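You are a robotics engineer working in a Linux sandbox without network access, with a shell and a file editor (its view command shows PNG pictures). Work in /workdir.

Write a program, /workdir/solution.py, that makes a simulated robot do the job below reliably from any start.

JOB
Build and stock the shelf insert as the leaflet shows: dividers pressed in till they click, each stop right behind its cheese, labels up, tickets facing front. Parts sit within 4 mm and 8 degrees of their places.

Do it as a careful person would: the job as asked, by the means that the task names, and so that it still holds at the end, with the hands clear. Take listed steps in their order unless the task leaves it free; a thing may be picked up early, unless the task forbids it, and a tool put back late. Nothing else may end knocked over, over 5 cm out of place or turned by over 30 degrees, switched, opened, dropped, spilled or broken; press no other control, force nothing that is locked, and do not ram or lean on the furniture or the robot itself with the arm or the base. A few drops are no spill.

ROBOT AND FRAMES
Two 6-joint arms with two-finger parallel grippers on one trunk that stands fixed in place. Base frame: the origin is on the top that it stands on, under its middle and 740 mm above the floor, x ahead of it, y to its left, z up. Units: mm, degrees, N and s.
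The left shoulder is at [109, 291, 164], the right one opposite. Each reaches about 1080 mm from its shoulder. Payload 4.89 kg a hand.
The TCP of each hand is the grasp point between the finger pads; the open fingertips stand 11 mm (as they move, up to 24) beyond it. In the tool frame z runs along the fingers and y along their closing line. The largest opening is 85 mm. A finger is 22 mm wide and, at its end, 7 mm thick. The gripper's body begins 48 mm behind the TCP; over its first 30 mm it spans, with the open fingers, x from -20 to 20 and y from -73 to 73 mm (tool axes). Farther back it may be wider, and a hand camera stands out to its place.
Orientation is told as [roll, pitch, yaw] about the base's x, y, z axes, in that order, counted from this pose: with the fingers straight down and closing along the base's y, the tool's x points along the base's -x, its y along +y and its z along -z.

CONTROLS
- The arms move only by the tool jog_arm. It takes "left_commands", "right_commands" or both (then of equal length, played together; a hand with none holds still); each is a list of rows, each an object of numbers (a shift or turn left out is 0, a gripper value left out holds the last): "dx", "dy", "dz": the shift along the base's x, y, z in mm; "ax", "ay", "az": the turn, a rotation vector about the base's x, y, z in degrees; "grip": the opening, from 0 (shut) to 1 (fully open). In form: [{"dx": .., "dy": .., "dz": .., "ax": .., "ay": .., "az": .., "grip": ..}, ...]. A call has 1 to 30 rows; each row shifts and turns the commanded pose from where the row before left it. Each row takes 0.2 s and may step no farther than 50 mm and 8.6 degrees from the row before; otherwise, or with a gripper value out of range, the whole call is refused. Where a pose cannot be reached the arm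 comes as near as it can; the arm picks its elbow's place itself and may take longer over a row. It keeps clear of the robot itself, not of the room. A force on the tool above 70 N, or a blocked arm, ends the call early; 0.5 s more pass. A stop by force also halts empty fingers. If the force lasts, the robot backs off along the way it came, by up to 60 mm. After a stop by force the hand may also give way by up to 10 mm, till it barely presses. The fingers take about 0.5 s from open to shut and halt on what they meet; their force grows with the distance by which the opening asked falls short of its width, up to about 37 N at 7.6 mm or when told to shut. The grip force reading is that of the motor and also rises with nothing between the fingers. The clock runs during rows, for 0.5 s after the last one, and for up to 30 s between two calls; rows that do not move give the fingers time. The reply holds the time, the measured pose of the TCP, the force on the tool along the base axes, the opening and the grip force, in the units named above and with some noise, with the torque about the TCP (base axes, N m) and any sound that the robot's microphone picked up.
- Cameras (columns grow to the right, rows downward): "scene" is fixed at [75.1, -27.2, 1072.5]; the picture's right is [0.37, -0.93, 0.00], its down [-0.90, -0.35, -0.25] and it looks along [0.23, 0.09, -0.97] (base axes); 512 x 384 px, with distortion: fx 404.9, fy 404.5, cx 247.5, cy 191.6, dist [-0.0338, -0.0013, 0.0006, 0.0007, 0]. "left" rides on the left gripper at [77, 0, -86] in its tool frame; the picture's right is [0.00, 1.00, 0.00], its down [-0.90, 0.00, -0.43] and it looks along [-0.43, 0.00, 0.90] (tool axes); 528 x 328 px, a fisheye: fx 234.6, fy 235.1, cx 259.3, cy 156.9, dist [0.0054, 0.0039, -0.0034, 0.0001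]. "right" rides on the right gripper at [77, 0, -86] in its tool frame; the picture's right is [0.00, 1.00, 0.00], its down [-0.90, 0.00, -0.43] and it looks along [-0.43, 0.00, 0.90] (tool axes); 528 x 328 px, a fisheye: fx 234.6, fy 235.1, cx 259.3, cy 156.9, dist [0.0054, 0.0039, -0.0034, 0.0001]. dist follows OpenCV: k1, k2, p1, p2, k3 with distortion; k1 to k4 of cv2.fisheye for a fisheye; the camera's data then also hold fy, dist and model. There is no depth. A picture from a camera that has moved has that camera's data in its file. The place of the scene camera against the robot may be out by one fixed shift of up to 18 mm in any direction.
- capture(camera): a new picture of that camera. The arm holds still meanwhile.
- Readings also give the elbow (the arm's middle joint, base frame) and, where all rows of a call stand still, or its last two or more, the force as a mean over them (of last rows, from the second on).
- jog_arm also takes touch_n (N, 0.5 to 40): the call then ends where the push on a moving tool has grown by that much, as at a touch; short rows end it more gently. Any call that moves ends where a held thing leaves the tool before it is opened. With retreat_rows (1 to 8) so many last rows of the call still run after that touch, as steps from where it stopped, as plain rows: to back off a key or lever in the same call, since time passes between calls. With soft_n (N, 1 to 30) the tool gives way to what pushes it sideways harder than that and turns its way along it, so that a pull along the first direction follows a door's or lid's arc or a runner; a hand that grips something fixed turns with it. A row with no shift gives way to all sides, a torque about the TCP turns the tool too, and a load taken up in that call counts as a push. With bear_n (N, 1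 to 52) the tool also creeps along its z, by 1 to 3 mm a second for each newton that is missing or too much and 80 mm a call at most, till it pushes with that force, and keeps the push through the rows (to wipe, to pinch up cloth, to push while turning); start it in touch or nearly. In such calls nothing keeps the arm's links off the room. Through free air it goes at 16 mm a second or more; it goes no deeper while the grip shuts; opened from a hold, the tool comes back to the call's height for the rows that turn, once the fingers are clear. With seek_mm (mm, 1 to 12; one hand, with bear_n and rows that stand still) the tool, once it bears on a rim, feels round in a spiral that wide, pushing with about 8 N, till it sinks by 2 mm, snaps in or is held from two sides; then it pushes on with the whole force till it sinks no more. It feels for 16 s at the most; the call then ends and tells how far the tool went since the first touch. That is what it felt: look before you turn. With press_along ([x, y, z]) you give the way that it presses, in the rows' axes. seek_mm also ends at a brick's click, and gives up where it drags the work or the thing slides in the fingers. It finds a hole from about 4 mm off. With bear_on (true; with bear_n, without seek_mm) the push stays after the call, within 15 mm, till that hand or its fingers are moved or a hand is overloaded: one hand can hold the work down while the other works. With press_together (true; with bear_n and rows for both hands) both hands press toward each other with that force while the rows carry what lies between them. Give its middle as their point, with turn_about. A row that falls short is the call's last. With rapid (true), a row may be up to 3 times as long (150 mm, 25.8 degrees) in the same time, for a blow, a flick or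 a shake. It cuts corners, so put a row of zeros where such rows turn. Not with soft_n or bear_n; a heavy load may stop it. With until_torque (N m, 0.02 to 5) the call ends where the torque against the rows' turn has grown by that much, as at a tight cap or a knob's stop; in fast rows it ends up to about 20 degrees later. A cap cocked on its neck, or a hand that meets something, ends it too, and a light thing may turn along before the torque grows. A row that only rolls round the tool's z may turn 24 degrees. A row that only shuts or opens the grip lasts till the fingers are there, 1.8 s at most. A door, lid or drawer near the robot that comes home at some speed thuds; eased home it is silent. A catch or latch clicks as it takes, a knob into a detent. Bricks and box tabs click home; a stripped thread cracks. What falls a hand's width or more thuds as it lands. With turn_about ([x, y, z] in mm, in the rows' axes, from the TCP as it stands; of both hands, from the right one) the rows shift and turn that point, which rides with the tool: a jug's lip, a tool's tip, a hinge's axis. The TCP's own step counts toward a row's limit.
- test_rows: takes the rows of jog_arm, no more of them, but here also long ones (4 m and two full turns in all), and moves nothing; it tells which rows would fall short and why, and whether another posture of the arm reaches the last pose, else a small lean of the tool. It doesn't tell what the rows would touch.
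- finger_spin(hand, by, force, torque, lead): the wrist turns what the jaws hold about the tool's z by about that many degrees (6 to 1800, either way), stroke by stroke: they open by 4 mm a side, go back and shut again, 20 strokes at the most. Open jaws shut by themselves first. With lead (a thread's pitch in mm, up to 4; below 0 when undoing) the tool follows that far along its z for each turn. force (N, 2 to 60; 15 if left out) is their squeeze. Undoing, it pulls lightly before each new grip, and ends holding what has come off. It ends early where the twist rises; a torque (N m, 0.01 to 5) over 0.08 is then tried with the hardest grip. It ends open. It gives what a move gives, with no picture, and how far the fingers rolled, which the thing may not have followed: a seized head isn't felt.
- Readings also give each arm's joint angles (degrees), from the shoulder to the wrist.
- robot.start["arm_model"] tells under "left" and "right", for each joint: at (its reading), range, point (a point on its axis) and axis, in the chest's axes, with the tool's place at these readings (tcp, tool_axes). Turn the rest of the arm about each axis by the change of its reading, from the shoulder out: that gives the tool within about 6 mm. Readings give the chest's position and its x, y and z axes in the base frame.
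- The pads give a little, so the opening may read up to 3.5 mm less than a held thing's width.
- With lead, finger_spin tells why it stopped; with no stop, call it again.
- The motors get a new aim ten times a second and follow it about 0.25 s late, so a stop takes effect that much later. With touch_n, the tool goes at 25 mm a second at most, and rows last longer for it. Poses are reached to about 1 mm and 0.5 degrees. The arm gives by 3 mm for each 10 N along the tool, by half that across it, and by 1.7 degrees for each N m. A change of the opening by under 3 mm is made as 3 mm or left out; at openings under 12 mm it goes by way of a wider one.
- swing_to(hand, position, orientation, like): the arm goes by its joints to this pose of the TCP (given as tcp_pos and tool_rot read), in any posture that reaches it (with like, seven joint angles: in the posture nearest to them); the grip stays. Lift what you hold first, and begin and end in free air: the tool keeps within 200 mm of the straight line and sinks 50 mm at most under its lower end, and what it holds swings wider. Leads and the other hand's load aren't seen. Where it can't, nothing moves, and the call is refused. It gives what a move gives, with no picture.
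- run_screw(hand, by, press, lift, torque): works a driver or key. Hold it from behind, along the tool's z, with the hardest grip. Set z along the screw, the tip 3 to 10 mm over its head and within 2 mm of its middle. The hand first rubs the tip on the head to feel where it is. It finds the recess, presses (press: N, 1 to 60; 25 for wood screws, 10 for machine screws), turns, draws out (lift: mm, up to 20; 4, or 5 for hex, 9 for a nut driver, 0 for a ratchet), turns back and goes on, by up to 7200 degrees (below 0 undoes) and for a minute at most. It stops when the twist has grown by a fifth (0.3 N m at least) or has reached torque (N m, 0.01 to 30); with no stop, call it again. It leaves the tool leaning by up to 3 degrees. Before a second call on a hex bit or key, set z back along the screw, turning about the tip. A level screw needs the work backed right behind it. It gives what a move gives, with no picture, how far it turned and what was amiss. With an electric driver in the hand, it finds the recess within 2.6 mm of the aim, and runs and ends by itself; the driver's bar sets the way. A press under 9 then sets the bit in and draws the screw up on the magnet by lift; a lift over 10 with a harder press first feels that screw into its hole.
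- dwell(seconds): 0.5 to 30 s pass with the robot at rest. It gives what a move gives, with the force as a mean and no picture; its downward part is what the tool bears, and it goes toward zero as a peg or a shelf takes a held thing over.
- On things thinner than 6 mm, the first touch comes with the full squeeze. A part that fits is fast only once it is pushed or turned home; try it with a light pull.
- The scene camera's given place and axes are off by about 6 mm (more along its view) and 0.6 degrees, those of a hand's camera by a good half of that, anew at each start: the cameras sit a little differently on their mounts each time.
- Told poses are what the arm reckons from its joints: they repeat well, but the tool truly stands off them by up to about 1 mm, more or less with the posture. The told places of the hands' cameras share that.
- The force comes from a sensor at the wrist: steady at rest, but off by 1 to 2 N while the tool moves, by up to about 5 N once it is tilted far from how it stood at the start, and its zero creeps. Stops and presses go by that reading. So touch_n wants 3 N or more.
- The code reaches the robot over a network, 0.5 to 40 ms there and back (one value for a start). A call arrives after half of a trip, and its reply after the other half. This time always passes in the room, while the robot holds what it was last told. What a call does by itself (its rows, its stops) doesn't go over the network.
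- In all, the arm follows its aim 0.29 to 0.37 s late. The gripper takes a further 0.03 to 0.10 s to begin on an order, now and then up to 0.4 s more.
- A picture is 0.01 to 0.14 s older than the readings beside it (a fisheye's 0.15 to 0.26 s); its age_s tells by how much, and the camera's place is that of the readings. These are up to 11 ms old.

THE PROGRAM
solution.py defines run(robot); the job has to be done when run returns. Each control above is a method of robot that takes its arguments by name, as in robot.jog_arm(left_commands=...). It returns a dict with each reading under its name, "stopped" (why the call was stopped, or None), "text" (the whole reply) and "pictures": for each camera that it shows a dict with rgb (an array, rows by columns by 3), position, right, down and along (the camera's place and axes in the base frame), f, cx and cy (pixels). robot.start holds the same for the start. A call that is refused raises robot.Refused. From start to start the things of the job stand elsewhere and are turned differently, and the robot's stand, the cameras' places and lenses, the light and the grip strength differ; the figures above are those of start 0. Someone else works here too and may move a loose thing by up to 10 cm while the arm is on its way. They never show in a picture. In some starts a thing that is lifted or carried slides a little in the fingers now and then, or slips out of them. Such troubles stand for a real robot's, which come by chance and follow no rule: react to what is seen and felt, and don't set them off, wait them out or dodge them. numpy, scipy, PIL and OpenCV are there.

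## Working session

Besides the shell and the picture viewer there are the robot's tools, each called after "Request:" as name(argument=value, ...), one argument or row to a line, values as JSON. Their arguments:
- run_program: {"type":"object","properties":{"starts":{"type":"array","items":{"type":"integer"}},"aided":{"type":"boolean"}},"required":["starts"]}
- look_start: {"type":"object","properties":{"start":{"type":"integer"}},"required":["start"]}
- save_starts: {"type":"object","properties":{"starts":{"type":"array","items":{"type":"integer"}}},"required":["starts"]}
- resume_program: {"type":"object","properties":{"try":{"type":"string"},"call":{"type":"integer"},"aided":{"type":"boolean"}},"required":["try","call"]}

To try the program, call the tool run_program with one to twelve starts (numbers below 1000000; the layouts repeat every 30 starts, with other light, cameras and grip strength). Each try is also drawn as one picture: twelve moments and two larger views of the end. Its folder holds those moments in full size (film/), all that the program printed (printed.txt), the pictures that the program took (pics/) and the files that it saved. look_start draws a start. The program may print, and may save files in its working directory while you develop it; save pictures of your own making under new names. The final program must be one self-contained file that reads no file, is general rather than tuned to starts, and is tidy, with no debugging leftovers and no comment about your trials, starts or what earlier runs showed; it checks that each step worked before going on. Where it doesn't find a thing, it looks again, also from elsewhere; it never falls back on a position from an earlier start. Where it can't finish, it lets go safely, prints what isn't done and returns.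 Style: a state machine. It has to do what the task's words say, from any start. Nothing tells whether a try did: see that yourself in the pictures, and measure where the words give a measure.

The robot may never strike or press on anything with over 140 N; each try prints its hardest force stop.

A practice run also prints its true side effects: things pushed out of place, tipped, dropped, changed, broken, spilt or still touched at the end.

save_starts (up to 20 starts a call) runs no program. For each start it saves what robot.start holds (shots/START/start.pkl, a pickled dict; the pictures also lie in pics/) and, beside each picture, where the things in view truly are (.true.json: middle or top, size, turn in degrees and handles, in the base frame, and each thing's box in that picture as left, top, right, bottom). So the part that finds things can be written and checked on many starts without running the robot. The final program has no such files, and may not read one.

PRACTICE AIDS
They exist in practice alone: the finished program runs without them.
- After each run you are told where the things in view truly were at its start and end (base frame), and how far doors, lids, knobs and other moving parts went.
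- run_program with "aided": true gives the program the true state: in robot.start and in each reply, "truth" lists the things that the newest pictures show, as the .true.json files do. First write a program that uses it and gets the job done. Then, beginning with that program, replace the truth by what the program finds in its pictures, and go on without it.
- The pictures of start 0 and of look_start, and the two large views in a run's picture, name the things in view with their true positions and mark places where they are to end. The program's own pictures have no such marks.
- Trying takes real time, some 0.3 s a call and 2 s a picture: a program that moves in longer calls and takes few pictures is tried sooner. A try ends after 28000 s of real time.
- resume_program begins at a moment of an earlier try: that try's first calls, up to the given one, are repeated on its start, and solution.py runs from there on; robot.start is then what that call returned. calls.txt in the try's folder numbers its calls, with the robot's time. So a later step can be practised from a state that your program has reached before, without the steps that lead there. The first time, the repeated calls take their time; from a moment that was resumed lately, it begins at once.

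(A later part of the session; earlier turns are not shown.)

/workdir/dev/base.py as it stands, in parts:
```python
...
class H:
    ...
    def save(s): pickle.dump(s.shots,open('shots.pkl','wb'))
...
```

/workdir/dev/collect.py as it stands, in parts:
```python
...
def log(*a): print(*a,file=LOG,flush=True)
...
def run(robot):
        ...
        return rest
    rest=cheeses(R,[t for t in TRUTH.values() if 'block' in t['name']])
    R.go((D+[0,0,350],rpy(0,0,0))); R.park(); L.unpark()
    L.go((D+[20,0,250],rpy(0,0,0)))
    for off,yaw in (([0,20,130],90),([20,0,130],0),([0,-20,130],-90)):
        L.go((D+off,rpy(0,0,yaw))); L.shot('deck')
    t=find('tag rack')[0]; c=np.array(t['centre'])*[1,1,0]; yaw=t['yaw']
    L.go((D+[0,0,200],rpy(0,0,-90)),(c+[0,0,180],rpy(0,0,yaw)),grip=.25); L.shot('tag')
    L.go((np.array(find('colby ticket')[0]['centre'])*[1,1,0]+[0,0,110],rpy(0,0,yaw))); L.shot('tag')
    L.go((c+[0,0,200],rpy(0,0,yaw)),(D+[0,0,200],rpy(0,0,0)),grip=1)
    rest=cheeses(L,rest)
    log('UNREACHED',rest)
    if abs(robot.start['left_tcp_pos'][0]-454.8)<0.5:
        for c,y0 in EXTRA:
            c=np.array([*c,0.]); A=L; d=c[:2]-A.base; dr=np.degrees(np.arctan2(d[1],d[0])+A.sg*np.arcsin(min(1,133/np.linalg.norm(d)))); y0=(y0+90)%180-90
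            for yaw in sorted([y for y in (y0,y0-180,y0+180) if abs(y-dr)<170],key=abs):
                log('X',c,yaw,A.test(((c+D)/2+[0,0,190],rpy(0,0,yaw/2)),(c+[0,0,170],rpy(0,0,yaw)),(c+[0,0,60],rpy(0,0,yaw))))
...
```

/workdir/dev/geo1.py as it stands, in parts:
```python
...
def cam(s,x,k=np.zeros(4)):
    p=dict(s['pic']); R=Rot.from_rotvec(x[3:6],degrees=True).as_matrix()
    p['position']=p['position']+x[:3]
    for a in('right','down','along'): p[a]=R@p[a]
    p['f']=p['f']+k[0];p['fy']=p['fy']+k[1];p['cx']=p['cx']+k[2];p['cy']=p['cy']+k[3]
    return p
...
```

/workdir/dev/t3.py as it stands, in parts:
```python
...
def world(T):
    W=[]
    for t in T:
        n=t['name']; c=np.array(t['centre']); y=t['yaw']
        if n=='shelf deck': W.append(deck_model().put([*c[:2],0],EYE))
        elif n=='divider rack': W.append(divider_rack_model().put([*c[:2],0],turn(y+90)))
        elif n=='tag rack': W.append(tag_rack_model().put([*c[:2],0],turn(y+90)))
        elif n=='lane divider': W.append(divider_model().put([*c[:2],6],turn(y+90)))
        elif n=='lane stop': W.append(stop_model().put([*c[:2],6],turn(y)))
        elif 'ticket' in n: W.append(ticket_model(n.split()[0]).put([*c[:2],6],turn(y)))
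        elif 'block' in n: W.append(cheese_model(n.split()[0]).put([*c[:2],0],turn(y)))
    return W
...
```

View /workdir/tmp/v.png

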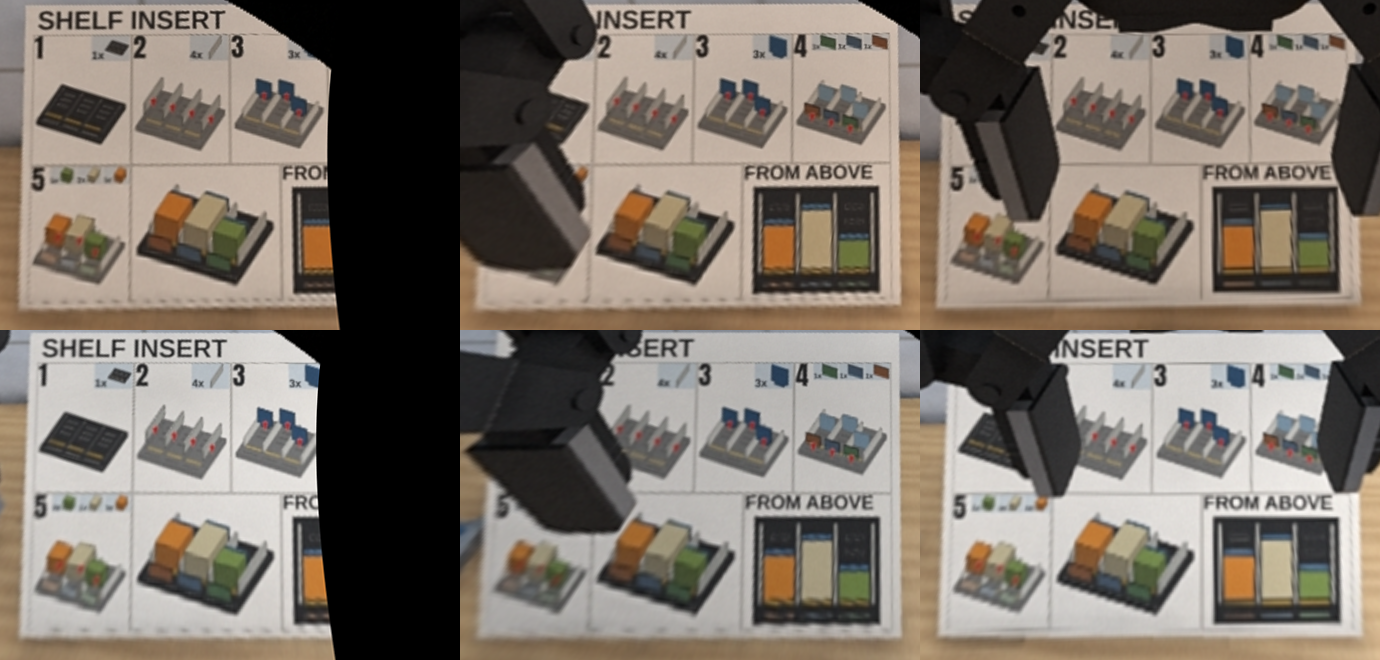

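```bash
cd /workdir/dev && cat > vision.py <<'E'
import itertools
from collections import namedtuple

import cv2
import numpy as np
from scipy.spatial.transform import Rotation

# ---------------------------------------------------------------- geometry

EYE = np.eye(3)
UP = EYE[2]
TOOL_DOWN = np.diag([-1.0, 1.0, -1.0])


def vec(*values):
    return np.array(values, float)


def unit(v):
    return v / (np.linalg.norm(v, axis=-1, keepdims=True) + 1e-12)


def turn(yaw, pitch=0.0, roll=0.0):
    """A turn about the vertical, then about the turned y axis, then about the turned x axis."""
    return Rotation.from_euler("ZYX", [yaw, pitch, roll], degrees=True).as_matrix()


def spin(rotvec):
    return Rotation.from_rotvec(rotvec, degrees=True).as_matrix()


def rotvec(axes):
    return Rotation.from_matrix(axes).as_rotvec(degrees=True)


def wrap(angle, period=360.0):
    return (angle + period / 2) % period - period / 2


def bearing(v):
    return np.degrees(np.arctan2(v[1], v[0]))


class Pose(namedtuple("Pose", "origin axes")):
    """A frame: its origin, and its axes as columns."""

    def __matmul__(self, other):
        return Pose(self.origin + self.axes @ other.origin, self.axes @ other.axes)

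    def __invert__(self):
        return Pose(-self.origin @ self.axes, self.axes.T)

    def at(self, x, y, z):
        return self.origin + self.axes @ vec(x, y, z)

    def shifted(self, shift):
        return Pose(self.origin + shift, self.axes)

    @property
    def yaw(self):
        return wrap(bearing(self.axes[:, 1]) - 90)


def pose(x=0.0, y=0.0, z=0.0, yaw=0.0, pitch=0.0, roll=0.0):
    return Pose(vec(x, y, z), turn(yaw, pitch, roll))


# ------------------------------------------------------------------ models

# Brightness, redness and yellowness of a face that looks up, as steps from the table's wood.
COLOURS = {
    "wood": (0.0, 0.0, 0.0), "deck": (-0.75, -0.3, -0.34), "slot": (-1.6, -0.29, -0.35),
    "lip": (0.08, 0.0, 0.56), "rack": (-0.19, -0.32, -0.34), "paper": (0.3, -0.24, -0.27),
    "divider": (0.34, -0.28, -0.31), "stop": (-0.25, -0.9, -0.66), "ink": (-1.0, -0.25, -0.28),
    "colby": (0.09, 0.25, 0.43), "colby label": (-0.26, 0.48, -0.13), "colby ticket": (0.04, 0.28, 0.1),
    "havarti": (0.4, -0.17, -0.1), "havarti label": (-0.06, -0.68, -0.57), "havarti ticket": (0.12, -0.57, -0.5),
    "pesto": (0.06, -0.42, 0.23), "pesto label": (-0.24, -0.65, -0.04), "pesto ticket": (0.0, -0.72, 0.02),
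}
SHADE = vec(-0.48, 0.06, 0.05)
COLOUR_SPREAD = vec(0.28, 0.13, 0.16)

DECK_TOP, SLOT_FLOOR, LANE_PITCH = 18.0, 6.0, 64.0
LIP_BACK, DIVIDER_X, TICKET_X, STOP_XS = -50.6, 11.0, -74.0, (4.0, 29.0, 54.0)
CHEESE_LENGTH = {"pesto": 46.0, "havarti": 96.0, "colby": 71.0}
CHEESE_WIDTH, CHEESE_HEIGHT = 53.0, 60.0
LEAFLET_LEAN = 63.0

# A box without a colour only hides what lies behind it.
Box = namedtuple("Box", "pose half colour")


def box(x, y, size_x, size_y, foot, top, colour):
    return Box(pose(x, y, (foot + top) / 2), vec(size_x, size_y, top - foot) / 2, colour)


def decal(x, y, size_x, size_y, z, colour):
    return box(x, y, size_x, size_y, z, z + 0.02, colour)


def moved(boxes, by):
    return [b._replace(pose=by @ b.pose) for b in boxes]


class Thing:
    """A rigid set of boxes. Its origin lies under its middle; it looks the same again after `period` degrees."""

    def __init__(self, name, boxes, period=360):
        self.name, self.boxes, self.period, self.pose = name, boxes, period, None

    def placed(self):
        return [] if self.pose is None else moved(self.boxes, self.pose)


def deck_model():
    boxes = [box(0, 0, 176, 216, 0, DECK_TOP, "deck")]
    for y in LANE_PITCH * vec(-1.5, -0.5, 0.5, 1.5):
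        boxes.append(decal(DIVIDER_X, y, 131.7, 5.4, DECK_TOP, "slot"))
    for y in LANE_PITCH * vec(-1, 0, 1):
        boxes.append(box(LIP_BACK - 2, y, 4, 51.5, DECK_TOP, DECK_TOP + 8, "lip"))
        boxes.append(decal(TICKET_X, y, 4.4, 51.7, DECK_TOP, "slot"))
        boxes += [decal(x, y, 7.4, 31.7, DECK_TOP, "slot") for x in STOP_XS]
    return Thing("deck", boxes)


def cheese_model(kind):
    length = CHEESE_LENGTH[kind]
    return Thing(kind, [box(0, 0, length, CHEESE_WIDTH, 0, CHEESE_HEIGHT, kind),
                        decal(0, 0, 0.78 * length, 38, CHEESE_HEIGHT, kind + " label")], 180)


def divider_model():
    return Thing("divider", [box(0, 0, 130, 4, 0, 46, "divider")], 180)


def stop_model():
    return Thing("stop", [box(0, 0, 50, 6, 12, 68, "stop"), box(0, 0, 30, 6, 0, 12, "stop")], 180)


def ticket_model(kind):
    return Thing(kind + " ticket", [box(0, 0, 50, 3, 0, 42, kind + " ticket")])


DIVIDER_SEATS = [pose(0, y, SLOT_FLOOR) for y in (-57, -19, 19, 57)]
STOP_SEATS = [pose(26, y, SLOT_FLOOR, -90) for y in (-68, 0, 68)]
TICKET_SEATS = [pose(-26, y, SLOT_FLOOR, -90) for y in (-68, 0, 68)]


def divider_rack_model():
    return Thing("divider rack", [box(0, 0, 150, 150, 0, 16, "rack")], 180)


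def tag_rack_model():
    return Thing("tag rack", [box(0, 0, 84, 210, 0, 17, "rack")])


SHEET = pose(-96, 0, 0, 0, -LEAFLET_LEAN)


def leaflet_model():
    """The leaning sheet, with the dark plan view in its lower right corner."""
    return Thing("leaflet", moved([box(148, 0, 297, 420, -3, 0, "paper"), decal(70, -126, 106, 126, 0, "ink")], SHEET))


def finger_reach(opening):
    """How far the fingertips stand beyond the TCP."""
    return np.interp(opening, [0, 20, 40, 54, 70, 85], [24, 23.7, 22, 20, 16.3, 11])


def gripper_boxes(opening):
    """The hand about its TCP: x points away from the camera, z from the fingers to the wrist."""
    tip, side = -finger_reach(opening), opening / 2
    boxes = [box(0, 0, 44, 150, 50, 140, None)]
    for sign in (-1, 1):
        boxes.append(box(0, sign * (side + 7), 24, 15, tip - 1, tip + 42, None))
        boxes.append(box(0, sign * (side + 22), 34, 44, tip + 36, 50, None))
    return boxes


def cast(eye, rays, boxes):
    """For each ray: the distance to the first box, its index (-1: none) and the face's upness."""
    depth, index, up = np.full(len(rays), np.inf), np.full(len(rays), -1), np.ones(len(rays))
    for i, b in enumerate(boxes):
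        start, way = (eye - b.pose.origin) @ b.pose.axes, rays @ b.pose.axes + 1e-12
        middle, span = -start / way, b.half / np.abs(way)
        enter = middle - span
        near = enter.max(1)
        hit = (near <= (middle + span).min(1)) & (near > 0) & (near < depth)
        depth[hit], index[hit], up[hit] = near[hit], i, np.abs(b.pose.axes[2])[enter[hit].argmax(1)]
    return depth, index, up


def shades(eye, rays, boxes):
    """The colour that each ray should meet; not a number where it is unknown."""
    _, index, up = cast(eye, rays, boxes)
    palette = np.array([COLOURS.get(b.colour, (np.nan,) * 3) for b in boxes] + [COLOURS["wood"]])
    return palette[index] + SHADE * (1 - up[:, None]) ** 2


def edge_points(boxes, spacing):
    """Points along the edges of the boxes, and the edges' directions."""
    points, ways = [], []
    for b in boxes:
        for axis in range(3):
            count = int(2 * b.half[axis] / spacing + 0.5)
            others = [k for k in range(3) if k != axis]
            signs = [(-1, 1) if b.half[k] > 0.1 else (1,) for k in others]
            for corner in itertools.product(*signs):
                local = np.zeros((count, 3))
                local[:, others] = b.half[others] * corner
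                local[:, axis] = np.linspace(-1, 1, count + 2)[1:-1] * b.half[axis]
                points.append(b.pose.origin + local @ b.pose.axes.T)
                ways.append(np.tile(b.pose.axes[:, axis], (count, 1)))
    return np.vstack(points), np.vstack(ways)


# ------------------------------------------------------------------ seeing

class Camera:
    """What is learnt about a hand's camera: its offset from the told pose, and the colour it gives wood."""

    def __init__(self):
        self.mount, self.wood = np.zeros(6), np.zeros(3)

    def balance(self, views):
        table = np.stack(np.meshgrid(np.arange(120, 520, 10.0), np.arange(-500, 400, 10.0), 0), -1).reshape(-1, 3)
        self.wood = self.wood + np.median(np.vstack([v.colours(table[v.sees(table)]) for v in views]), 0)


class View:
    """A hand camera's picture as brightness, redness and yellowness, which a colour cast only shifts."""

    def __init__(self, picture, camera, gripper):
        self.picture, self.camera, self.gripper = picture, camera, gripper
        self.told_axes = np.array([picture["right"], picture["down"], picture["along"]], float).T
        rgb = cv2.GaussianBlur(np.asarray(picture["rgb"], np.float32), (0, 0), 0.6)
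        r, g, b = np.moveaxis(np.log(rgb + 12), -1, 0)
        self.image = np.stack([0.3 * r + 0.5 * g + 0.2 * b, 1.6 * (r - g), 1.2 * (g - b)], -1)

    @property
    def eye(self):
        return self.picture["position"] + self.told_axes @ self.camera.mount[:3]

    @property
    def axes(self):
        return self.told_axes @ spin(self.camera.mount[3:])

    def project(self, points):
        p, k = self.picture, self.picture["dist"]
        q = (points - self.eye) @ self.axes
        radius = np.hypot(q[..., 0], q[..., 1]) + 1e-9
        angle = np.minimum(np.arctan2(radius, q[..., 2]), 1.6)
        bent = angle * np.polyval([k[3], k[2], k[1], k[0], 1], angle ** 2) / radius
        return np.stack([p["cx"] + p["f"] * bent * q[..., 0], p["cy"] + p["fy"] * bent * q[..., 1]], -1)

    def inside(self, pixels, margin=3):
        rows, columns = self.image.shape[:2]
        u, v = pixels[..., 0], pixels[..., 1]
        return ((np.hypot(u - self.picture["cx"], v - self.picture["cy"]) < 1.06 * self.picture["f"] - margin)
                & (u > margin) & (u < columns - 1 - margin) & (v > margin) & (v < rows - 1 - margin))

    def sample(self, pixels):
        pixels = pixels.astype(np.float32)
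        return cv2.remap(self.image, pixels[..., 0], pixels[..., 1], cv2.INTER_CUBIC,
                         borderMode=cv2.BORDER_REPLICATE) - self.camera.wood

    def colours(self, points):
        u, v = np.rint(self.project(points)).astype(int).T
        return self.image[v, u] - self.camera.wood

    def sees(self, points, boxes=()):
        """Which of the points lie in the picture, behind neither the gripper nor the boxes."""
        seen = self.inside(self.project(points))
        rays = points[seen] - self.eye
        seen[seen] = cast(self.eye, unit(rays), [*boxes, *self.gripper])[0] > np.linalg.norm(rays, axis=1) - 1.0
        return seen


def likeness(colours, wanted):
    return np.exp(-0.5 * np.sum(((colours - wanted) / COLOUR_SPREAD) ** 2, -1))


Edges = namedtuple("Edges", "points normals contrast")


def expected_edges(view, boxes, scene, spacing):
    """The edge points of `boxes` that the view should show, with the colour step across each."""
    points, ways = edge_points(boxes, spacing)
    seen = view.sees(points, [*boxes, *scene])
    points, ways = points[seen], ways[seen]
    rays = points - view.eye
    across = unit(np.cross(rays, ways)) * np.linalg.norm(rays, axis=1)[:, None] / view.picture["f"]
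    before, after = (shades(view.eye, unit(rays + sign * across), [*boxes, *scene, *view.gripper]) for sign in (-1, 1))
    contrast = np.nan_to_num(after - before)
    pixels = view.project(points)
    normals = unit((view.project(points + ways) - pixels)[:, ::-1] * vec(-1, 1))
    normals *= np.sign(np.sum((view.project(points + across) - pixels) * normals, 1))[:, None]
    end_on = np.linalg.norm(np.cross(unit(rays), ways), axis=1) < 0.15
    keep = (np.linalg.norm(contrast, axis=1) > 0.2) & ~end_on
    return Edges(points[keep], normals[keep], contrast[keep])


def find_edges(view, edges, reach):
    """How far, in pixels along its normal, each edge lies from its expected place; and its weight."""
    steps = np.arange(-reach - 1, reach + 1.01, 0.5)
    lines = view.project(edges.points)[:, None] + steps[:, None] * edges.normals[:, None]
    size = np.linalg.norm(edges.contrast, axis=1)
    profile = np.einsum("nsc,nc->ns", view.sample(lines), unit(edges.contrast))
    slope = (profile[:, 2:] - profile[:, :-2]) * view.inside(lines[:, 1:-1], 1)
    before, here, after = slope[:, :-2], slope[:, 1:-1], slope[:, 2:]
    steps = steps[2:-2]
    strength = np.where((here > before) & (here >= after), here, 0) / np.minimum(size, 0.8)[:, None]
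    best = (np.minimum(strength, 0.4) * np.exp(-0.5 * (steps / reach) ** 2)).argmax(1)
    n = np.arange(len(best))
    bend = np.minimum(before[n, best] - 2 * here[n, best] + after[n, best], -1e-9)
    offset = steps[best] + 0.25 * np.clip((before[n, best] - after[n, best]) / bend, -1, 1)
    return offset, np.clip((strength[n, best] - 0.05) / 0.1, 0, 1)


def small_move(points, frame, way):
    """How points move for 1 mm along (ways 0 to 2) or 1 degree about (3 to 5) one of a frame's axes."""
    if way < 3:
        return np.broadcast_to(frame.axes[:, way], points.shape)
    return np.cross(np.radians(frame.axes[:, way - 3]), points - frame.origin)


ON_TABLE = (0, 1, 5)
Match = namedtuple("Match", "pose share count")


def fit(boxes, guess, views, scene=(), free=ON_TABLE, reaches=(6, 4, 3, 2, 2), spacing=3.0, calibrate=False):
    """Moves boxes in their `free` ways (and the camera's mount) till their edges lie on those of the pictures."""
    agreed = np.zeros(1)
    for reach in reaches:
        slopes, offsets, weights = [], [], []
        for view in views:
            edges = expected_edges(view, moved(boxes, guess), scene, spacing)
            if len(edges.points) == 0:
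                continue
            moves = [small_move(edges.points, guess, way) for way in free]
            if calibrate:
                moves += [-small_move(edges.points, Pose(view.eye, view.axes), way) for way in range(6)]
            shifts = view.project(edges.points + 0.1 * np.array(moves)) - view.project(edges.points)
            slopes.append(np.sum(shifts * edges.normals, 2).T / 0.1)
            offset, weight = find_edges(view, edges, reach)
            offsets.append(offset)
            weights.append(weight)
        if not slopes:
            return Match(guess, 0.0, 0)
        slope, offset, weight = np.vstack(slopes), np.concatenate(offsets), np.concatenate(weights)
        step = np.zeros(slope.shape[1])
        for scale in reach * vec(0.6, 0.4, 0.3, 0.25, 0.25):
            w = weight / (1 + ((offset - slope @ step) / scale) ** 2) ** 2
            step = np.linalg.solve(slope.T @ (slope * w[:, None]) + 0.05 * np.eye(len(step)), slope.T @ (w * offset))
        twist = np.zeros(6)
        twist[list(free)] = step[:len(free)]
        guess = guess @ Pose(twist[:3], spin(twist[3:]))
        if calibrate:
            views[0].camera.mount += step[len(free):]
        agreed = weight * (np.abs(offset - slope @ step) < 1.0)
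    return Match(guess, float(agreed.mean()), len(agreed))


def tint(boxes, views, scene=()):
    """How well the pictures show the boxes' colours where they should, from 0 to 1."""
    inside = np.random.default_rng(0).uniform(-0.85, 0.85, (60, 3))
    points = np.vstack([b.pose.origin + (inside * b.half) @ b.pose.axes.T for b in boxes])
    scores = [np.zeros(1)]
    for view in views:
        rays = unit(points - view.eye)
        depth, index, _ = cast(view.eye, rays, [*boxes, *scene, *view.gripper])
        seen = (index >= 0) & (index < len(boxes)) & view.inside(view.project(points))
        scores.append(likeness(view.colours(points[seen]), shades(view.eye, rays[seen], boxes)))
    return float(np.concatenate(scores).mean())


CELL = 4.0
TABLE = (vec(0, -680), vec(800, 440))


def guesses(boxes, period, views, area, count):
    """The poses on the table at which the boxes' top faces best explain the colours in the views."""
    radius = CELL * (np.linalg.norm(edge_points(boxes, 10.0)[0][:, :2], axis=1).max() // CELL + 4)
    local = np.stack(np.meshgrid(*[np.arange(-radius, radius + 1, CELL)] * 2, indexing="ij"), -1)
    eyes = np.c_[local.reshape(-1, 2), np.full(local[..., 0].size, 1000.0)]
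    depth, index, _ = cast(eyes, np.tile(-UP, (len(eyes), 1)), boxes)
    height, index = np.round(1000 - np.minimum(depth, 1000)).reshape(local.shape[:2]), index.reshape(local.shape[:2])
    rim = (cv2.dilate(np.uint8(index >= 0), np.ones((7, 7))) > 0) & (index < 0)
    colour = np.array([b.colour for b in boxes] + [""])[index]
    layers = [(rim, "wood", 0.0)]
    for name, level in set(zip(colour[index >= 0], height[index >= 0] // 40)):
        mask = (colour == name) & (height // 40 == level)
        layers.append((mask, name, height[mask].mean()))

    grid = np.stack(np.meshgrid(*[np.arange(a, b, CELL) for a, b in zip(area[0] - radius, area[1] + radius)],
                                indexing="ij"), -1)
    maps = []
    for _, name, z in layers:
        points = np.c_[grid.reshape(-1, 2), np.full(grid[..., 0].size, z)]
        alike, looks = np.zeros((len(views), len(points))), np.full(len(points), 0.3)
        for view, row in zip(views, alike):
            seen = view.sees(points)
            row[seen] = likeness(view.colours(points[seen]), COLOURS[name])
            looks += seen
        merged = 0.5 * alike.max(0) if name == "wood" else alike.sum(0) / looks
        maps.append(np.float32(merged.reshape(grid.shape[:2])))

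    yaws = np.arange(0, period, 7.5)
    scores = np.zeros((len(yaws), *grid.shape[:2]), np.float32)
    for yaw, score in zip(yaws, scores):
        warp = cv2.getRotationMatrix2D((radius / CELL,) * 2, yaw, 1)
        for (mask, name, _), layer in zip(layers, maps):
            weight = 1 / (rim.sum() if name == "wood" else (index >= 0).sum())
            score += weight * cv2.filter2D(layer, -1, cv2.warpAffine(np.float32(mask), warp, mask.shape),
                                           borderType=cv2.BORDER_CONSTANT)
    scores *= np.all((grid >= area[0]) & (grid <= area[1]), -1)
    found = []
    for _ in range(count):
        k, i, j = np.unravel_index(scores.argmax(), scores.shape)
        found.append(pose(*grid[i, j], 0, yaws[k]))
        alike = np.abs(wrap(yaws - yaws[k], period)) < 40
        scores[alike[:, None, None] & (np.linalg.norm(grid - grid[i, j], axis=-1) < 0.7 * radius)] = 0
    return found


def search(boxes, period, views, scene=(), area=TABLE):
    """The best match for the boxes anywhere in an area of the table."""
    matches = [fit(boxes, guess, views, scene, reaches=(9, 6, 4, 2), spacing=5.0)
               for guess in guesses(boxes, period, views, area, 5)]
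    best = max(matches, key=lambda m: m.share * tint(moved(boxes, m.pose), views, scene) * m.count / (m.count + 30))
    return fit(boxes, best.pose, views, scene, reaches=(3, 2, 2))
E
cat > data.py <<'E'
import os
os.environ['OMP_NUM_THREADS']='1'; os.environ['OPENBLAS_NUM_THREADS']='1'
import sys,glob,pickle,json,re,time; sys.path.insert(0,'/workdir/dev')
from vision import *
from PIL import Image
np.set_printoptions(precision=2,suppress=True,linewidth=200)
def mkview(s,cams):
    h=s['hand']; R=Rotation.from_euler('xyz',s[h+'_tool_rot'],degrees=True).as_matrix()
    v=View(s['pic'],cams[h],moved(gripper_boxes(s[h+'_width']),Pose(np.array(s[h+'_tcp_pos']),R))); v.tag=s['tag']; v.hand=h; return v
def world(T):
    W=[]
    for t in T:
        n=t['name']; c=np.array(t['centre']); y=t['yaw']; z=0
        if n=='shelf deck': m=deck_model(); y+=90
        elif n=='divider rack': m=divider_rack_model(); y+=90
        elif n=='tag rack': m=tag_rack_model(); y+=90
        elif n=='lane divider': m=divider_model(); y+=90; z=6
        elif n=='lane stop': m=stop_model(); z=6
        elif 'ticket' in n: m=ticket_model(n.split()[0]); z=6
        elif 'block' in n: m=cheese_model(n.split()[0])
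        elif 'leaflet' in n: m=leaflet_model(); y+=90
        else: continue
        m.pose=pose(c[0],c[1],z,y); W.append(m)
    return W
def load(d,cal=True):
    S=pickle.load(open(d+'/shots.pkl','rb')); T=pickle.load(open(d+'/truth.pkl','rb'))
    m={'left':Camera(),'right':Camera()}
    V=[mkview(s,m) for s in S]; W=world(T)
    m['right'].balance([v for v in V if v.tag=='survey']); m['left'].balance([v for v in V if v.hand=='left'])
    if cal:
        D=[w for w in W if w.name=='deck'][0]
        fit(D.boxes,D.pose,[v for v in V if v.hand=='left' and v.tag in('deck','tag')],reaches=(12,8,5,3,2,2),calibrate=True)
        D.pose=fit(D.boxes,D.pose,[v for v in V if v.hand=='right' and v.tag in('deck','survey','survey2')],reaches=(12,8,5,3,2,2),calibrate=True).pose
    return V,W
RUNS=sorted(glob.glob('/workdir/runs/00[78]_*'))
def draw(v,groups,sc=2,scene=()):
    im=cv2.resize(np.ascontiguousarray(v.picture['rgb']),None,fx=sc,fy=sc,interpolation=cv2.INTER_CUBIC)
    for t in groups:
        e=expected_edges(v,t,scene,3.0)
        if not len(e.points): continue
        o,w=find_edges(v,e,2)
        for p,oo,ww in zip(v.project(e.points),o,w):
            q=np.round((p+.5)*sc-.5).astype(int); im[q[1],q[0]]=(0,255,0) if abs(oo)<1 and ww>.5 else (255,0,0)
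    return im
def sheet(ims,cols,out='/workdir/tmp/v.png'):
    ims=list(ims)
    while len(ims)%cols: ims.append(ims[0]*0)
    Image.fromarray(np.vstack([np.hstack(ims[i:i+cols]) for i in range(0,len(ims),cols)])).save(out)
E
cat > t5.py <<'E'
from data import *
def models():
    dr=divider_rack_model(); dr.boxes+=[b for s in DIVIDER_SEATS for b in moved(divider_model().boxes,s)]
    tr=tag_rack_model(); tr.boxes+=[b for s in STOP_SEATS for b in moved(stop_model().boxes,s)]+[b._replace(colour=None) for s in TICKET_SEATS for b in moved(ticket_model('x').boxes,s)]
    return [deck_model(),leaflet_model(),dr,tr]+[cheese_model(k) for k in CHEESE_LENGTH]
for d in RUNS[int(sys.argv[1]):int(sys.argv[2])]:
    V,W=load(d,False); vs=[v for v in V if v.tag=='survey']; scene=[]; out=[]; t0=time.time()
    for m in models():
        r=search(m.boxes,m.period,vs,scene); m.pose=r.pose
        t=[w for w in W if w.name==m.name]; e=(np.r_[(r.pose.origin-t[0].pose.origin)[:2],wrap(r.pose.yaw-t[0].pose.yaw,m.period)] if t else r.pose.origin)
        out.append('%s %s %.2f/%.2f/%d'%(m.name[:4],np.round(e).astype(int),r.share,tint(m.placed(),vs,scene),r.count)); scene+=m.placed()
    print(d[-7:],' | '.join(out),'%.0fs'%(time.time()-t0),flush=True)
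E
(python3 t5.py 0 6 > /tmp/a & python3 t5.py 6 11 > /tmp/b; wait; cat /tmp/a /tmp/b)
```

```text
start13 deck [ 3 -4  0] 0.72/0.35/4281 | leaf [ 2 -2  0] 0.62/0.41/1619 | divi [ 3 -5  1] 0.65/0.73/1925 | tag  [-203  -61  158] 0.29/nan/1437 | pest [ 2 -4 -4] 0.52/0.66/266 | hava [ 4 -4  0] 0.48/0.44/355 | colb [ 1 -3  2] 0.42/0.25/378 15s
start18 deck [-1  4  0] 0.88/0.42/4382 | leaf [1 3 0] 0.61/0.41/1499 | divi [1 4 0] 0.90/0.71/1913 | tag  [ 0  3 -1] 0.79/nan/1860 | pest [0 5 1] 0.55/0.50/548 | hava [-2  3  1] 0.58/0.55/384 | colb [342 603 -14] 0.07/0.00/412 14s
start22 deck [-3 -5  0] 0.75/0.32/4120 | leaf [-2 -4  0] 0.60/0.41/1581 | divi [-1 -5  0] 0.77/0.74/1866 | tag  [-154  -45  171] 0.28/nan/1437 | pest [-1 -6  0] 0.47/0.50/134 | hava [-4 -4  1] 0.60/0.56/237 | colb [-4 -3  3] 0.50/0.37/507 14s
_start0 deck [1 1 0] 0.92/0.40/4180 | leaf [1 2 1] 0.60/0.39/1530 | divi [0 1 0] 0.92/0.71/1628 | tag  [-156  -22  177] 0.37/nan/1389 | pest [0 3 2] 0.61/0.35/229 | hava [ 0 -1 -1] 0.59/0.56/517 | colb [ 0  0 -1] 0.48/0.30/473 14s
_start1 deck [-3  2  0] 0.82/0.27/4106 | leaf [-2  1  0] 0.62/0.38/1472 | divi [-3  2  1] 0.65/0.70/1604 | tag  [-2  2  0] 0.69/nan/1863 | pest [-3  1  2] 0.59/0.47/340 | hava [-204  318  -11] 0.09/0.23/456 | colb [-1  1  1] 0.54/0.29/584 14s
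start11 deck [3 3 0] 0.76/0.41/3833 | leaf [8 1 0] 0.64/0.41/1292 | divi [4 5 0] 0.60/0.69/1887 | tag  [ 5  6 -1] 0.75/nan/1816 | pest [3 1 4] 0.56/0.31/330 | hava [5 0 0] 0.61/0.57/398 | colb [301 768 -35] 0.06/0.00/404 14s
start19 deck [-6 -5  0] 0.91/0.44/4362 | leaf [-4 -5  0] 0.73/0.42/1506 | divi [-6 -4  0] 0.90/0.74/1598 | tag  [-5 -5  0] 0.93/nan/1886 | pest [-6 -5  2] 0.60/0.50/548 | hava [-6 -5 -1] 0.67/0.47/418 | colb [413 705  79] 0.06/0.00/299 15s
start26 deck [0 3 0] 0.77/0.35/3821 | leaf [-651  221   -2] 0.35/0.63/1021 | divi [2 4 0] 0.88/0.72/1908 | tag  [0 1 0] 0.64/nan/1998 | pest [-71 262 -48] 0.05/0.01/543 | hava [-1  2 -1] 0.52/0.57/427 | colb [ 0  0 -2] 0.48/0.35/691 14s
start29 deck [3 0 0] 0.81/0.30/4307 | leaf [1 2 0] 0.56/0.36/1749 | divi [ 3 -1  0] 0.87/0.62/1238 | tag  [ 2 -2  0] 0.76/nan/1746 | pest [ 1 -1  1] 0.52/0.47/486 | hava [ 4  0 -1] 0.53/0.51/457 | colb [ 0  0 -2] 0.51/0.16/602 14s
_start5 deck [3 4 0] 0.83/0.35/4168 | leaf [5 4 0] 0.54/0.38/1470 | divi [4 4 0] 0.68/0.76/1738 | tag  [-216   17 -166] 0.31/nan/1370 | pest [ 4  5 -2] 0.44/0.37/399 | hava [3 4 0] 0.62/0.64/719 | colb [-46 323  82] 0.08/0.00/460 15s
_start8 deck [-2 -7  0] 0.88/0.43/4412 | leaf [ 0 -8  0] 0.71/0.40/1537 | divi [-2 -7  0] 0.90/0.72/1582 | tag  [-2 -7  0] 0.88/nan/1816 | pest [-1 -6  2] 0.53/0.30/373 | hava [-1 -8  0] 0.70/0.54/368 | colb [377 618  43] 0.09/0.00/311 14s
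```

```bash
cd /workdir/dev && cat > t6.py <<'E'
from data import *
ims=[]
for d in RUNS[3:7]:
    V,W=load(d); row=[]
    for k in CHEESE_LENGTH:
        w=[w for w in W if w.name==k]; vs=[v for v in V if v.tag.startswith(k)]
        if not w or not vs: ims.append(np.zeros((280,440,3),np.uint8)); continue
        r=fit(w[0].boxes[:1],w[0].pose,vs); print(k,r.share,r.pose.origin-w[0].pose.origin)
        u,y=np.meshgrid(np.arange(-55,55,.25),np.arange(35,-35,-.25))
        P=r.pose.origin+np.stack([u,y,u*0+60],-1)@r.pose.axes.T
        v=vs[0]; px=v.project(P).astype(np.float32); im=cv2.remap(np.ascontiguousarray(v.picture['rgb']),px[...,0],px[...,1],cv2.INTER_CUBIC)
        im[::40,::4]=255; im[::4,20::40]=255
        ims.append(im)
sheet(ims,3)
ims=[]
for i,k in ((1,'colby'),(4,'havarti'),(5,'colby'),(6,'colby'),(7,'pesto'),(9,'colby')):
    V,W=load(RUNS[i],False); w=[w for w in W if w.name==k][0]; print(RUNS[i],k,w.pose.origin)
    for v in V[:4]:
        im=np.ascontiguousarray(v.picture['rgb']).copy(); cv2.circle(im,tuple(v.project(w.pose.at(0,0,50)).astype(int).tolist()),30,(255,0,255),1); ims.append(cv2.resize(im,None,fx=.75,fy=.75))
sheet(ims,4,'/workdir/tmp/w.png')
E
python3 t6.py
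```

```text
havarti 0.5631532759048619 [ 1.23 -0.6   0.  ]
colby 0.3762709402810691 [-1.14  1.22  0.  ]
pesto 0.31565221579139147 [ 1.04 -1.95  0.  ]
havarti 0.6206141228479128 [ 0.34 -1.3   0.  ]
colby 0.3159653540790724 [1.59 1.58 0.  ]
pesto 0.43801493658761115 [ 1.91 -1.07  0.  ]
havarti 0.500454172525489 [ 0.13 -0.18  0.  ]
pesto 0.29467784351151816 [0.69 0.2  0.  ]
havarti 0.5495049504950495 [-0.59 -1.31  0.  ]
colby 0.2982759649563881 [ 2.04 -1.15  0.  ]
/workdir/runs/007_start18 colby [ 161. -311.    0.]
/workdir/runs/008_start1 havarti [ 291. -488.    0.]
/workdir/runs/008_start11 colby [ 171. -356.    0.]
/workdir/runs/008_start19 colby [ 137. -271.    0.]
/workdir/runs/008_start26 pesto [ 178. -474.    0.]
/workdir/runs/008_start5 colby [  74. -191.    0.]
```

View /workdir/tmp/v.png

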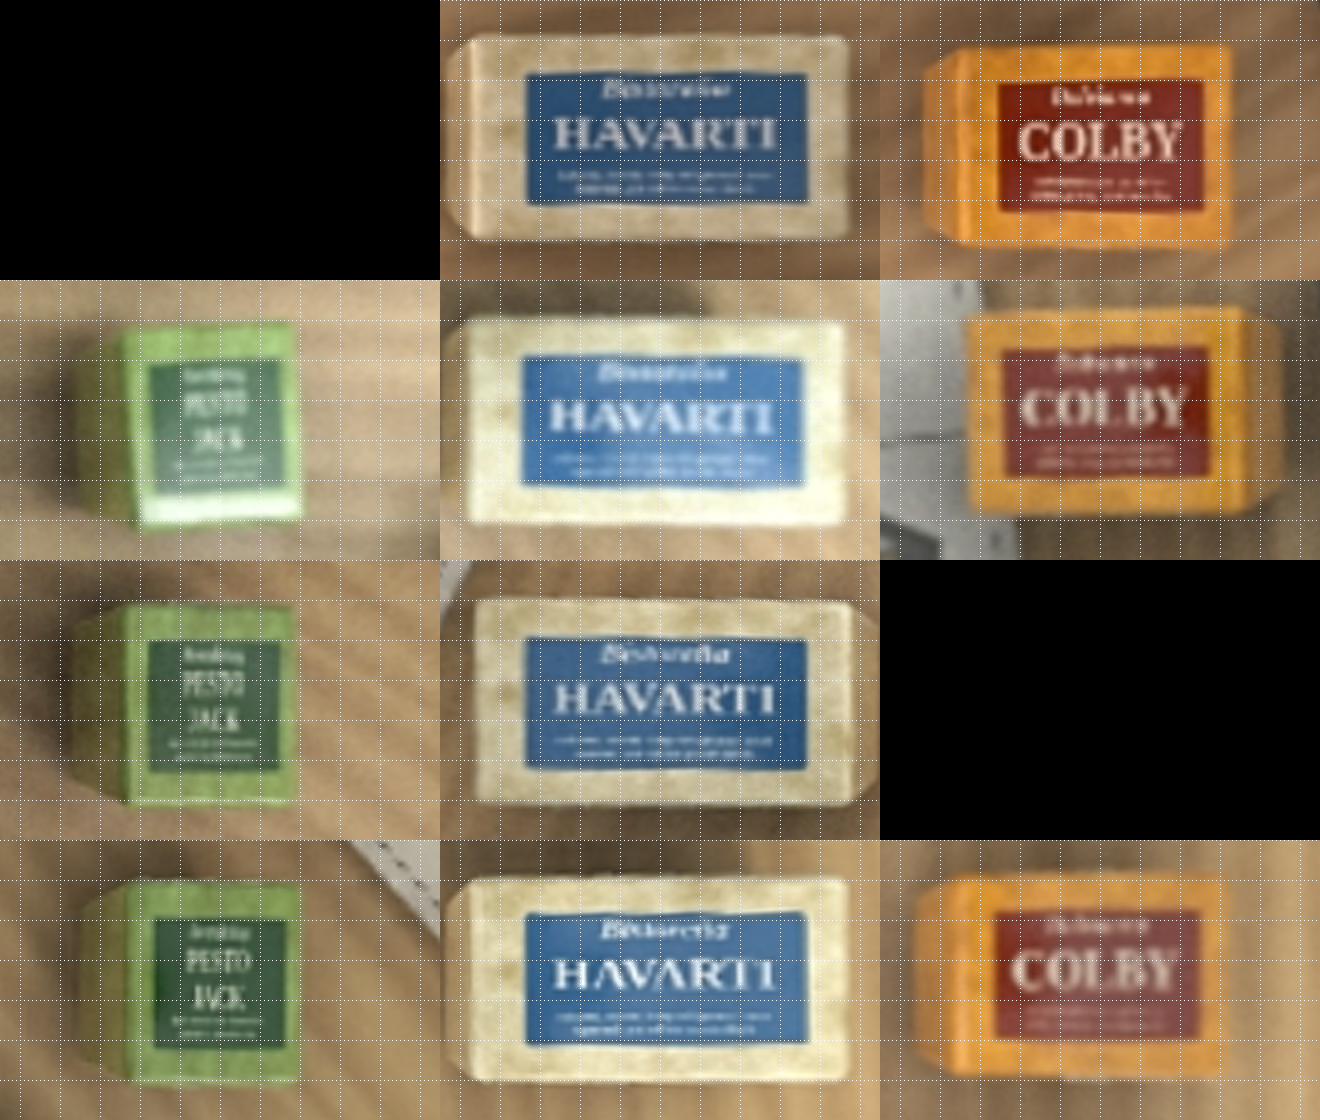

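View /workdir/tmp/w.png

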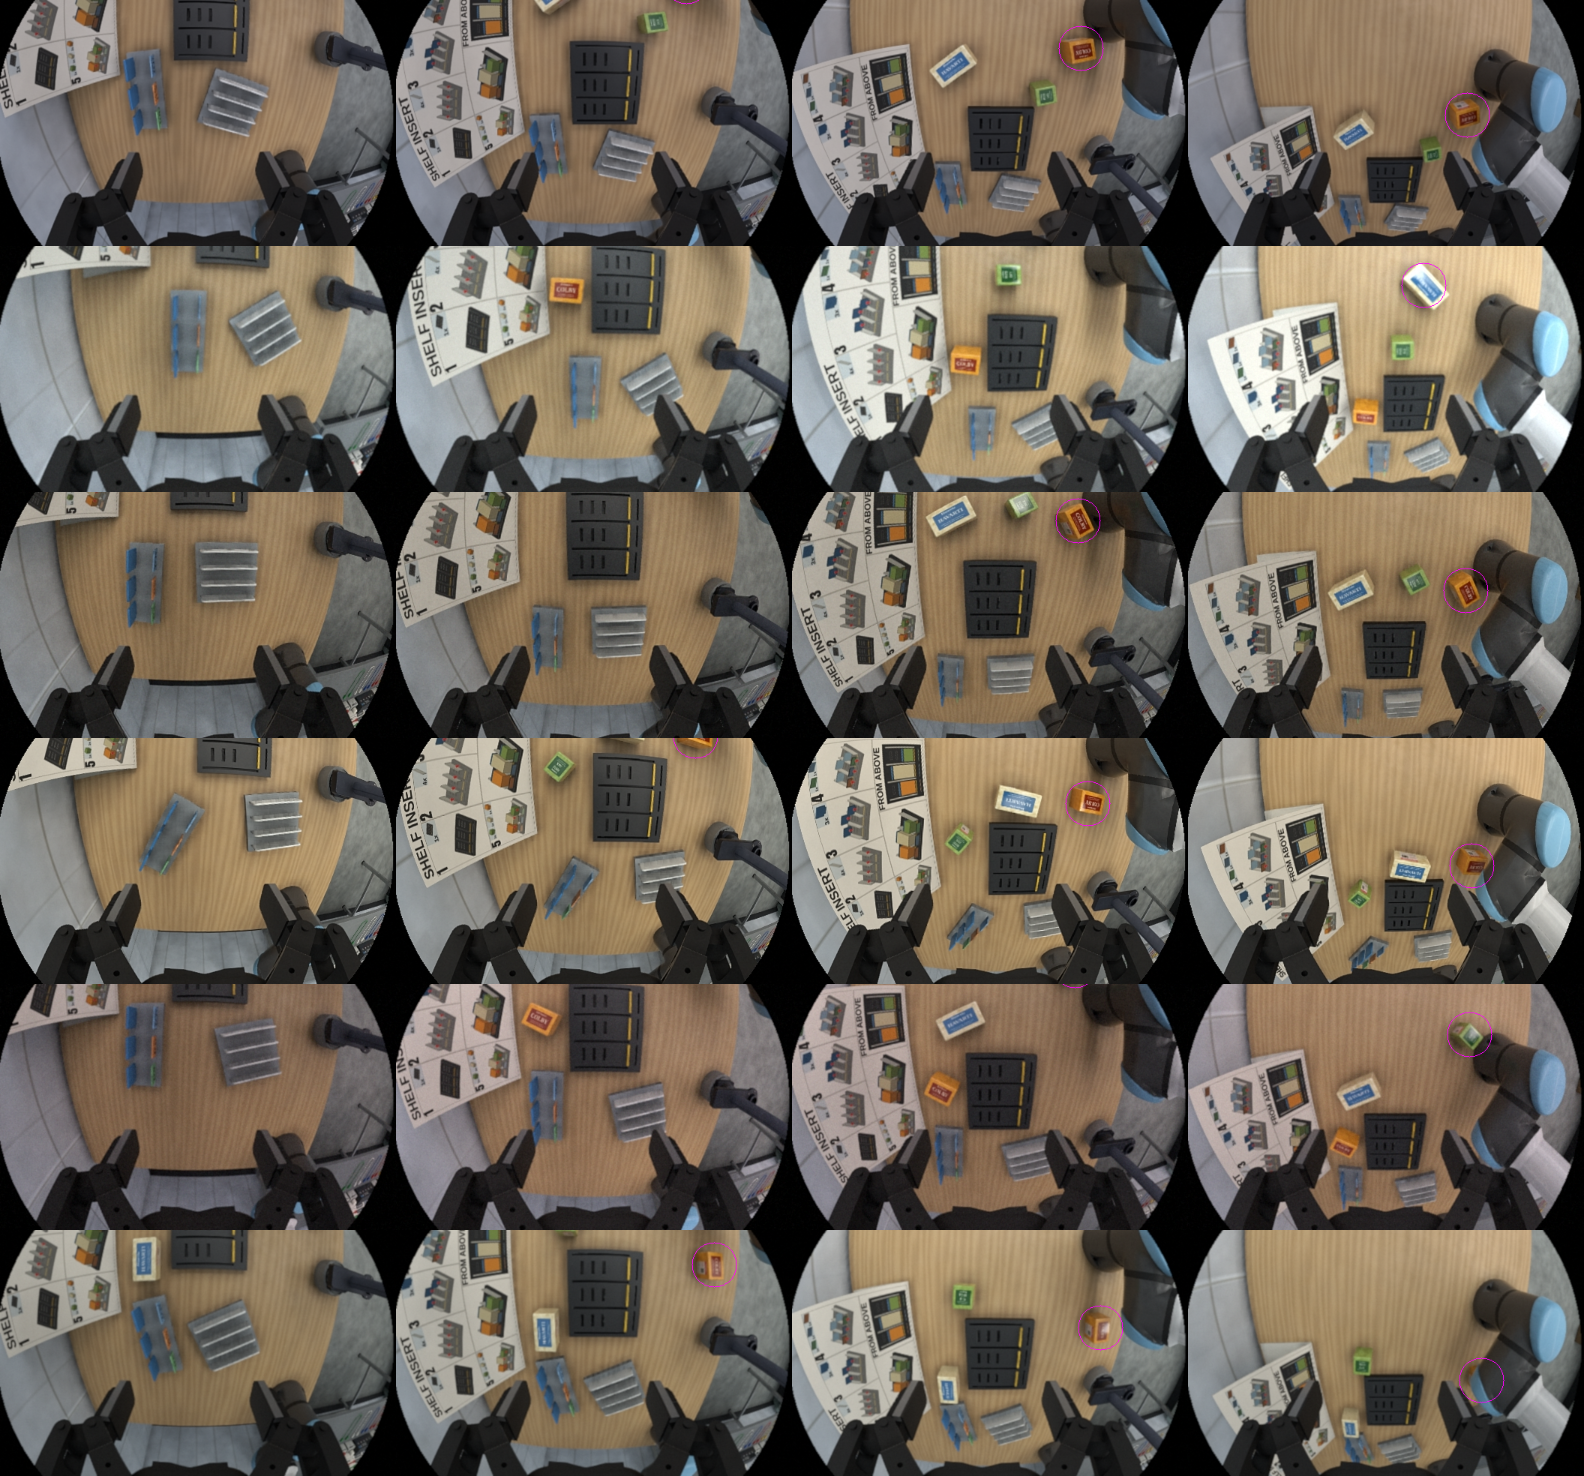

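```bash
cd /workdir/dev && python3 - <<'E'
s=open('vision.py').read()
s=s.replace('0.78 * length, 38','0.73 * length, 33')
s=s.replace('''    return np.exp(-0.5 * np.sum(((colours - wanted) / COLOUR_SPREAD) ** 2, -1))
''','''    """How like a colour is to the wanted one, which glare may have washed out in part."""
    error, wash = (colours - wanted) / COLOUR_SPREAD, (GLARE - wanted) / COLOUR_SPREAD
    part = np.clip(np.sum(error * wash, -1) / np.sum(wash ** 2, -1), 0, 0.55)[:, None]
    return (1 - 0.5 * part[:, 0]) * np.exp(-0.5 * np.sum((error - part * wash) ** 2, -1))
''')
s=s.replace('''COLOUR_SPREAD =''','''GLARE = vec(0.6, -0.27, -0.3)
COLOUR_SPREAD =''')
s=s.replace('"colby label": (-0.26, 0.48, -0.13)','"colby label": (-0.5, 0.62, -0.08)').replace('"pesto label": (-0.24, -0.65, -0.04)','"pesto label": (-0.4, -0.7, 0.0)').replace('"havarti label": (-0.06, -0.68, -0.57)','"havarti label": (-0.2, -0.76, -0.62)')
s=s.replace('''def guesses(boxes, period, views, area, count):''','''def guesses(boxes, period, views, scene, area, count):''')
s=s.replace('''            seen = view.sees(points)
            row[seen]''','''            seen = view.sees(points, solid)
            row[seen]''')
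s=s.replace('''    maps = []
''','''    maps, solid = [], [b for b in scene if np.sort(b.half)[1] > 20 and b.half.min() > 0.1]
''')
s=s.replace("merged = 0.5 * alike.max(0) if","merged = 0.6 + 0.4 * alike.max(0) if")
s=s.replace('''        for (mask, name, _), layer in zip(layers, maps):
            weight = 1 / (rim.sum() if name == "wood" else (index >= 0).sum())
            score += weight * cv2.filter2D(layer, -1, cv2.warpAffine(np.float32(mask), warp, mask.shape),
                                           borderType=cv2.BORDER_CONSTANT)
''','''        around, *within = (cv2.filter2D(layer, -1, cv2.warpAffine(np.float32(mask), warp, mask.shape))
                           for (mask, _, _), layer in zip(layers, maps))
        score[:] = around * sum(within)
''')
s=s.replace("guesses(boxes, period, views, area, 5)","guesses(boxes, period, views, scene, area, 5)")
s=s.replace('''        scores.append(likeness(view.colours(points[seen]), shades(view.eye, rays[seen], boxes)))
    return float(np.concatenate(scores).mean())''','''        scores.append(likeness(view.colours(points[seen]), shades(view.eye, rays[seen], boxes)))
    return float(np.nanmean(np.concatenate(scores)))''')
s=s.replace("        depth, index, _ = cast(view.eye, rays, [*boxes, *scene, *view.gripper])\n        seen","        index = cast(view.eye, rays, [*boxes, *scene, *view.gripper])[1]\n        seen")
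s=s.replace('''    colour = np.array([b.colour for b in boxes] + [""])[index]''','''    colour = np.array([b.colour or "" for b in boxes] + [""])[index]''')
s=s.replace('''set(zip(colour[index >= 0], height[index >= 0] // 40))''','''sorted(set(zip(colour[colour != ""], height[colour != ""] // 40)))''')
open('vision.py','w').write(s)
E
(python3 t5.py 0 6 > /tmp/a & python3 t5.py 6 11 > /tmp/b; wait; cat /tmp/a /tmp/b)
```

```text
start13 deck [ 3 -4  0] 0.72/0.84/4281 | leaf [ 2 -2  0] 0.62/0.50/1619 | divi [ 3 -5  1] 0.65/0.83/1925 | tag  [ 0 -4  0] 0.73/0.53/1400 | pest [ 4 -4  0] 0.64/0.74/253 | hava [ 4 -3  0] 0.79/0.65/339 | colb [ 1 -3  0] 0.64/0.45/366 19s
start18 deck [-1  4  0] 0.88/0.84/4382 | leaf [1 3 0] 0.61/0.50/1499 | divi [1 4 0] 0.90/0.82/1913 | tag  [ 0  3 -1] 0.80/0.64/1860 | pest [-1  4  1] 0.75/0.65/529 | hava [-2  3  1] 0.97/0.75/364 | colb [-141  494   74] 0.11/0.35/428 19s
start22 deck [-3 -5  0] 0.75/0.83/4120 | leaf [-2 -4  0] 0.60/0.52/1581 | divi [-1 -5  0] 0.77/0.82/1866 | tag  [342  22 -18] 0.23/0.41/855 | pest [-1 -5  0] 0.68/0.68/128 | hava [-4 -4  1] 0.93/0.71/225 | colb [-3 -4  2] 0.66/0.59/493 19s
_start0 deck [1 1 0] 0.92/0.85/4180 | leaf [1 2 1] 0.60/0.50/1530 | divi [0 1 0] 0.92/0.81/1628 | tag  [0 0 0] 0.84/0.64/1606 | pest [0 3 2] 0.69/0.40/221 | hava [ 0  0 -1] 0.93/0.77/497 | colb [0 1 1] 0.71/0.56/463 19s
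_start1 deck [-3  2  0] 0.82/0.83/4106 | leaf [  63  226 -177] 0.17/0.76/1066 | divi [-3  2  1] 0.65/0.79/1604 | tag  [-2  2  0] 0.69/0.72/1863 | pest [-3  1  2] 0.77/0.61/328 | hava [-4  0  0] 0.84/0.62/185 | colb [-2  1  0] 0.73/0.45/566 17s
start11 deck [3 3 0] 0.76/0.80/3833 | leaf [8 1 0] 0.64/0.51/1292 | divi [4 5 0] 0.60/0.80/1887 | tag  [ 5  6 -1] 0.75/0.68/1816 | pest [2 1 1] 0.61/0.58/322 | hava [5 0 0] 0.78/0.74/382 | colb [ 43 294 -36] 0.04/0.31/751 17s
start19 deck [-6 -5  0] 0.91/0.84/4362 | leaf [-4 -5  0] 0.73/0.52/1506 | divi [-6 -4  0] 0.90/0.83/1598 | tag  [-5 -5  0] 0.93/0.66/1886 | pest [-5 -5  2] 0.76/0.66/531 | hava [-5 -5 -1] 0.95/0.72/402 | colb [ 41 184 -86] 0.09/0.31/496 19s
start26 deck [0 3 0] 0.77/0.80/3821 | leaf [ 0  1 -1] 0.57/0.49/1281 | divi [2 4 0] 0.88/0.80/1908 | tag  [0 1 0] 0.63/0.63/1999 | pest [-1  3  3] 0.56/0.59/186 | hava [-1  2 -1] 0.75/0.77/411 | colb [ 0  1 -1] 0.64/0.55/674 19s
start29 deck [3 0 0] 0.81/0.83/4307 | leaf [ 92 189 178] 0.15/0.75/1048 | divi [ 3 -1  0] 0.87/0.75/1238 | tag  [ 2 -2  0] 0.76/0.55/1746 | pest [2 0 1] 0.63/0.57/472 | hava [3 0 0] 0.80/0.73/438 | colb [-153  148   12] 0.09/0.31/700 19s
_start5 deck [3 4 0] 0.83/0.84/4168 | leaf [5 4 0] 0.54/0.52/1470 | divi [4 4 0] 0.68/0.81/1738 | tag  [ 4  6 -1] 0.65/0.61/1730 | pest [4 4 0] 0.62/0.46/425 | hava [3 4 0] 0.94/0.82/690 | colb [428 -41  -9] 0.03/0.28/582 19s
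_start8 deck [-2 -7  0] 0.88/0.84/4412 | leaf [ 0 -8  0] 0.71/0.50/1537 | divi [-2 -7  0] 0.90/0.82/1582 | tag  [-2 -7  0] 0.88/0.68/1816 | pest [-1 -7  1] 0.64/0.55/357 | hava [-1 -7  0] 0.93/0.73/352 | colb [-6 -7  0] 0.51/0.45/612 18s
```

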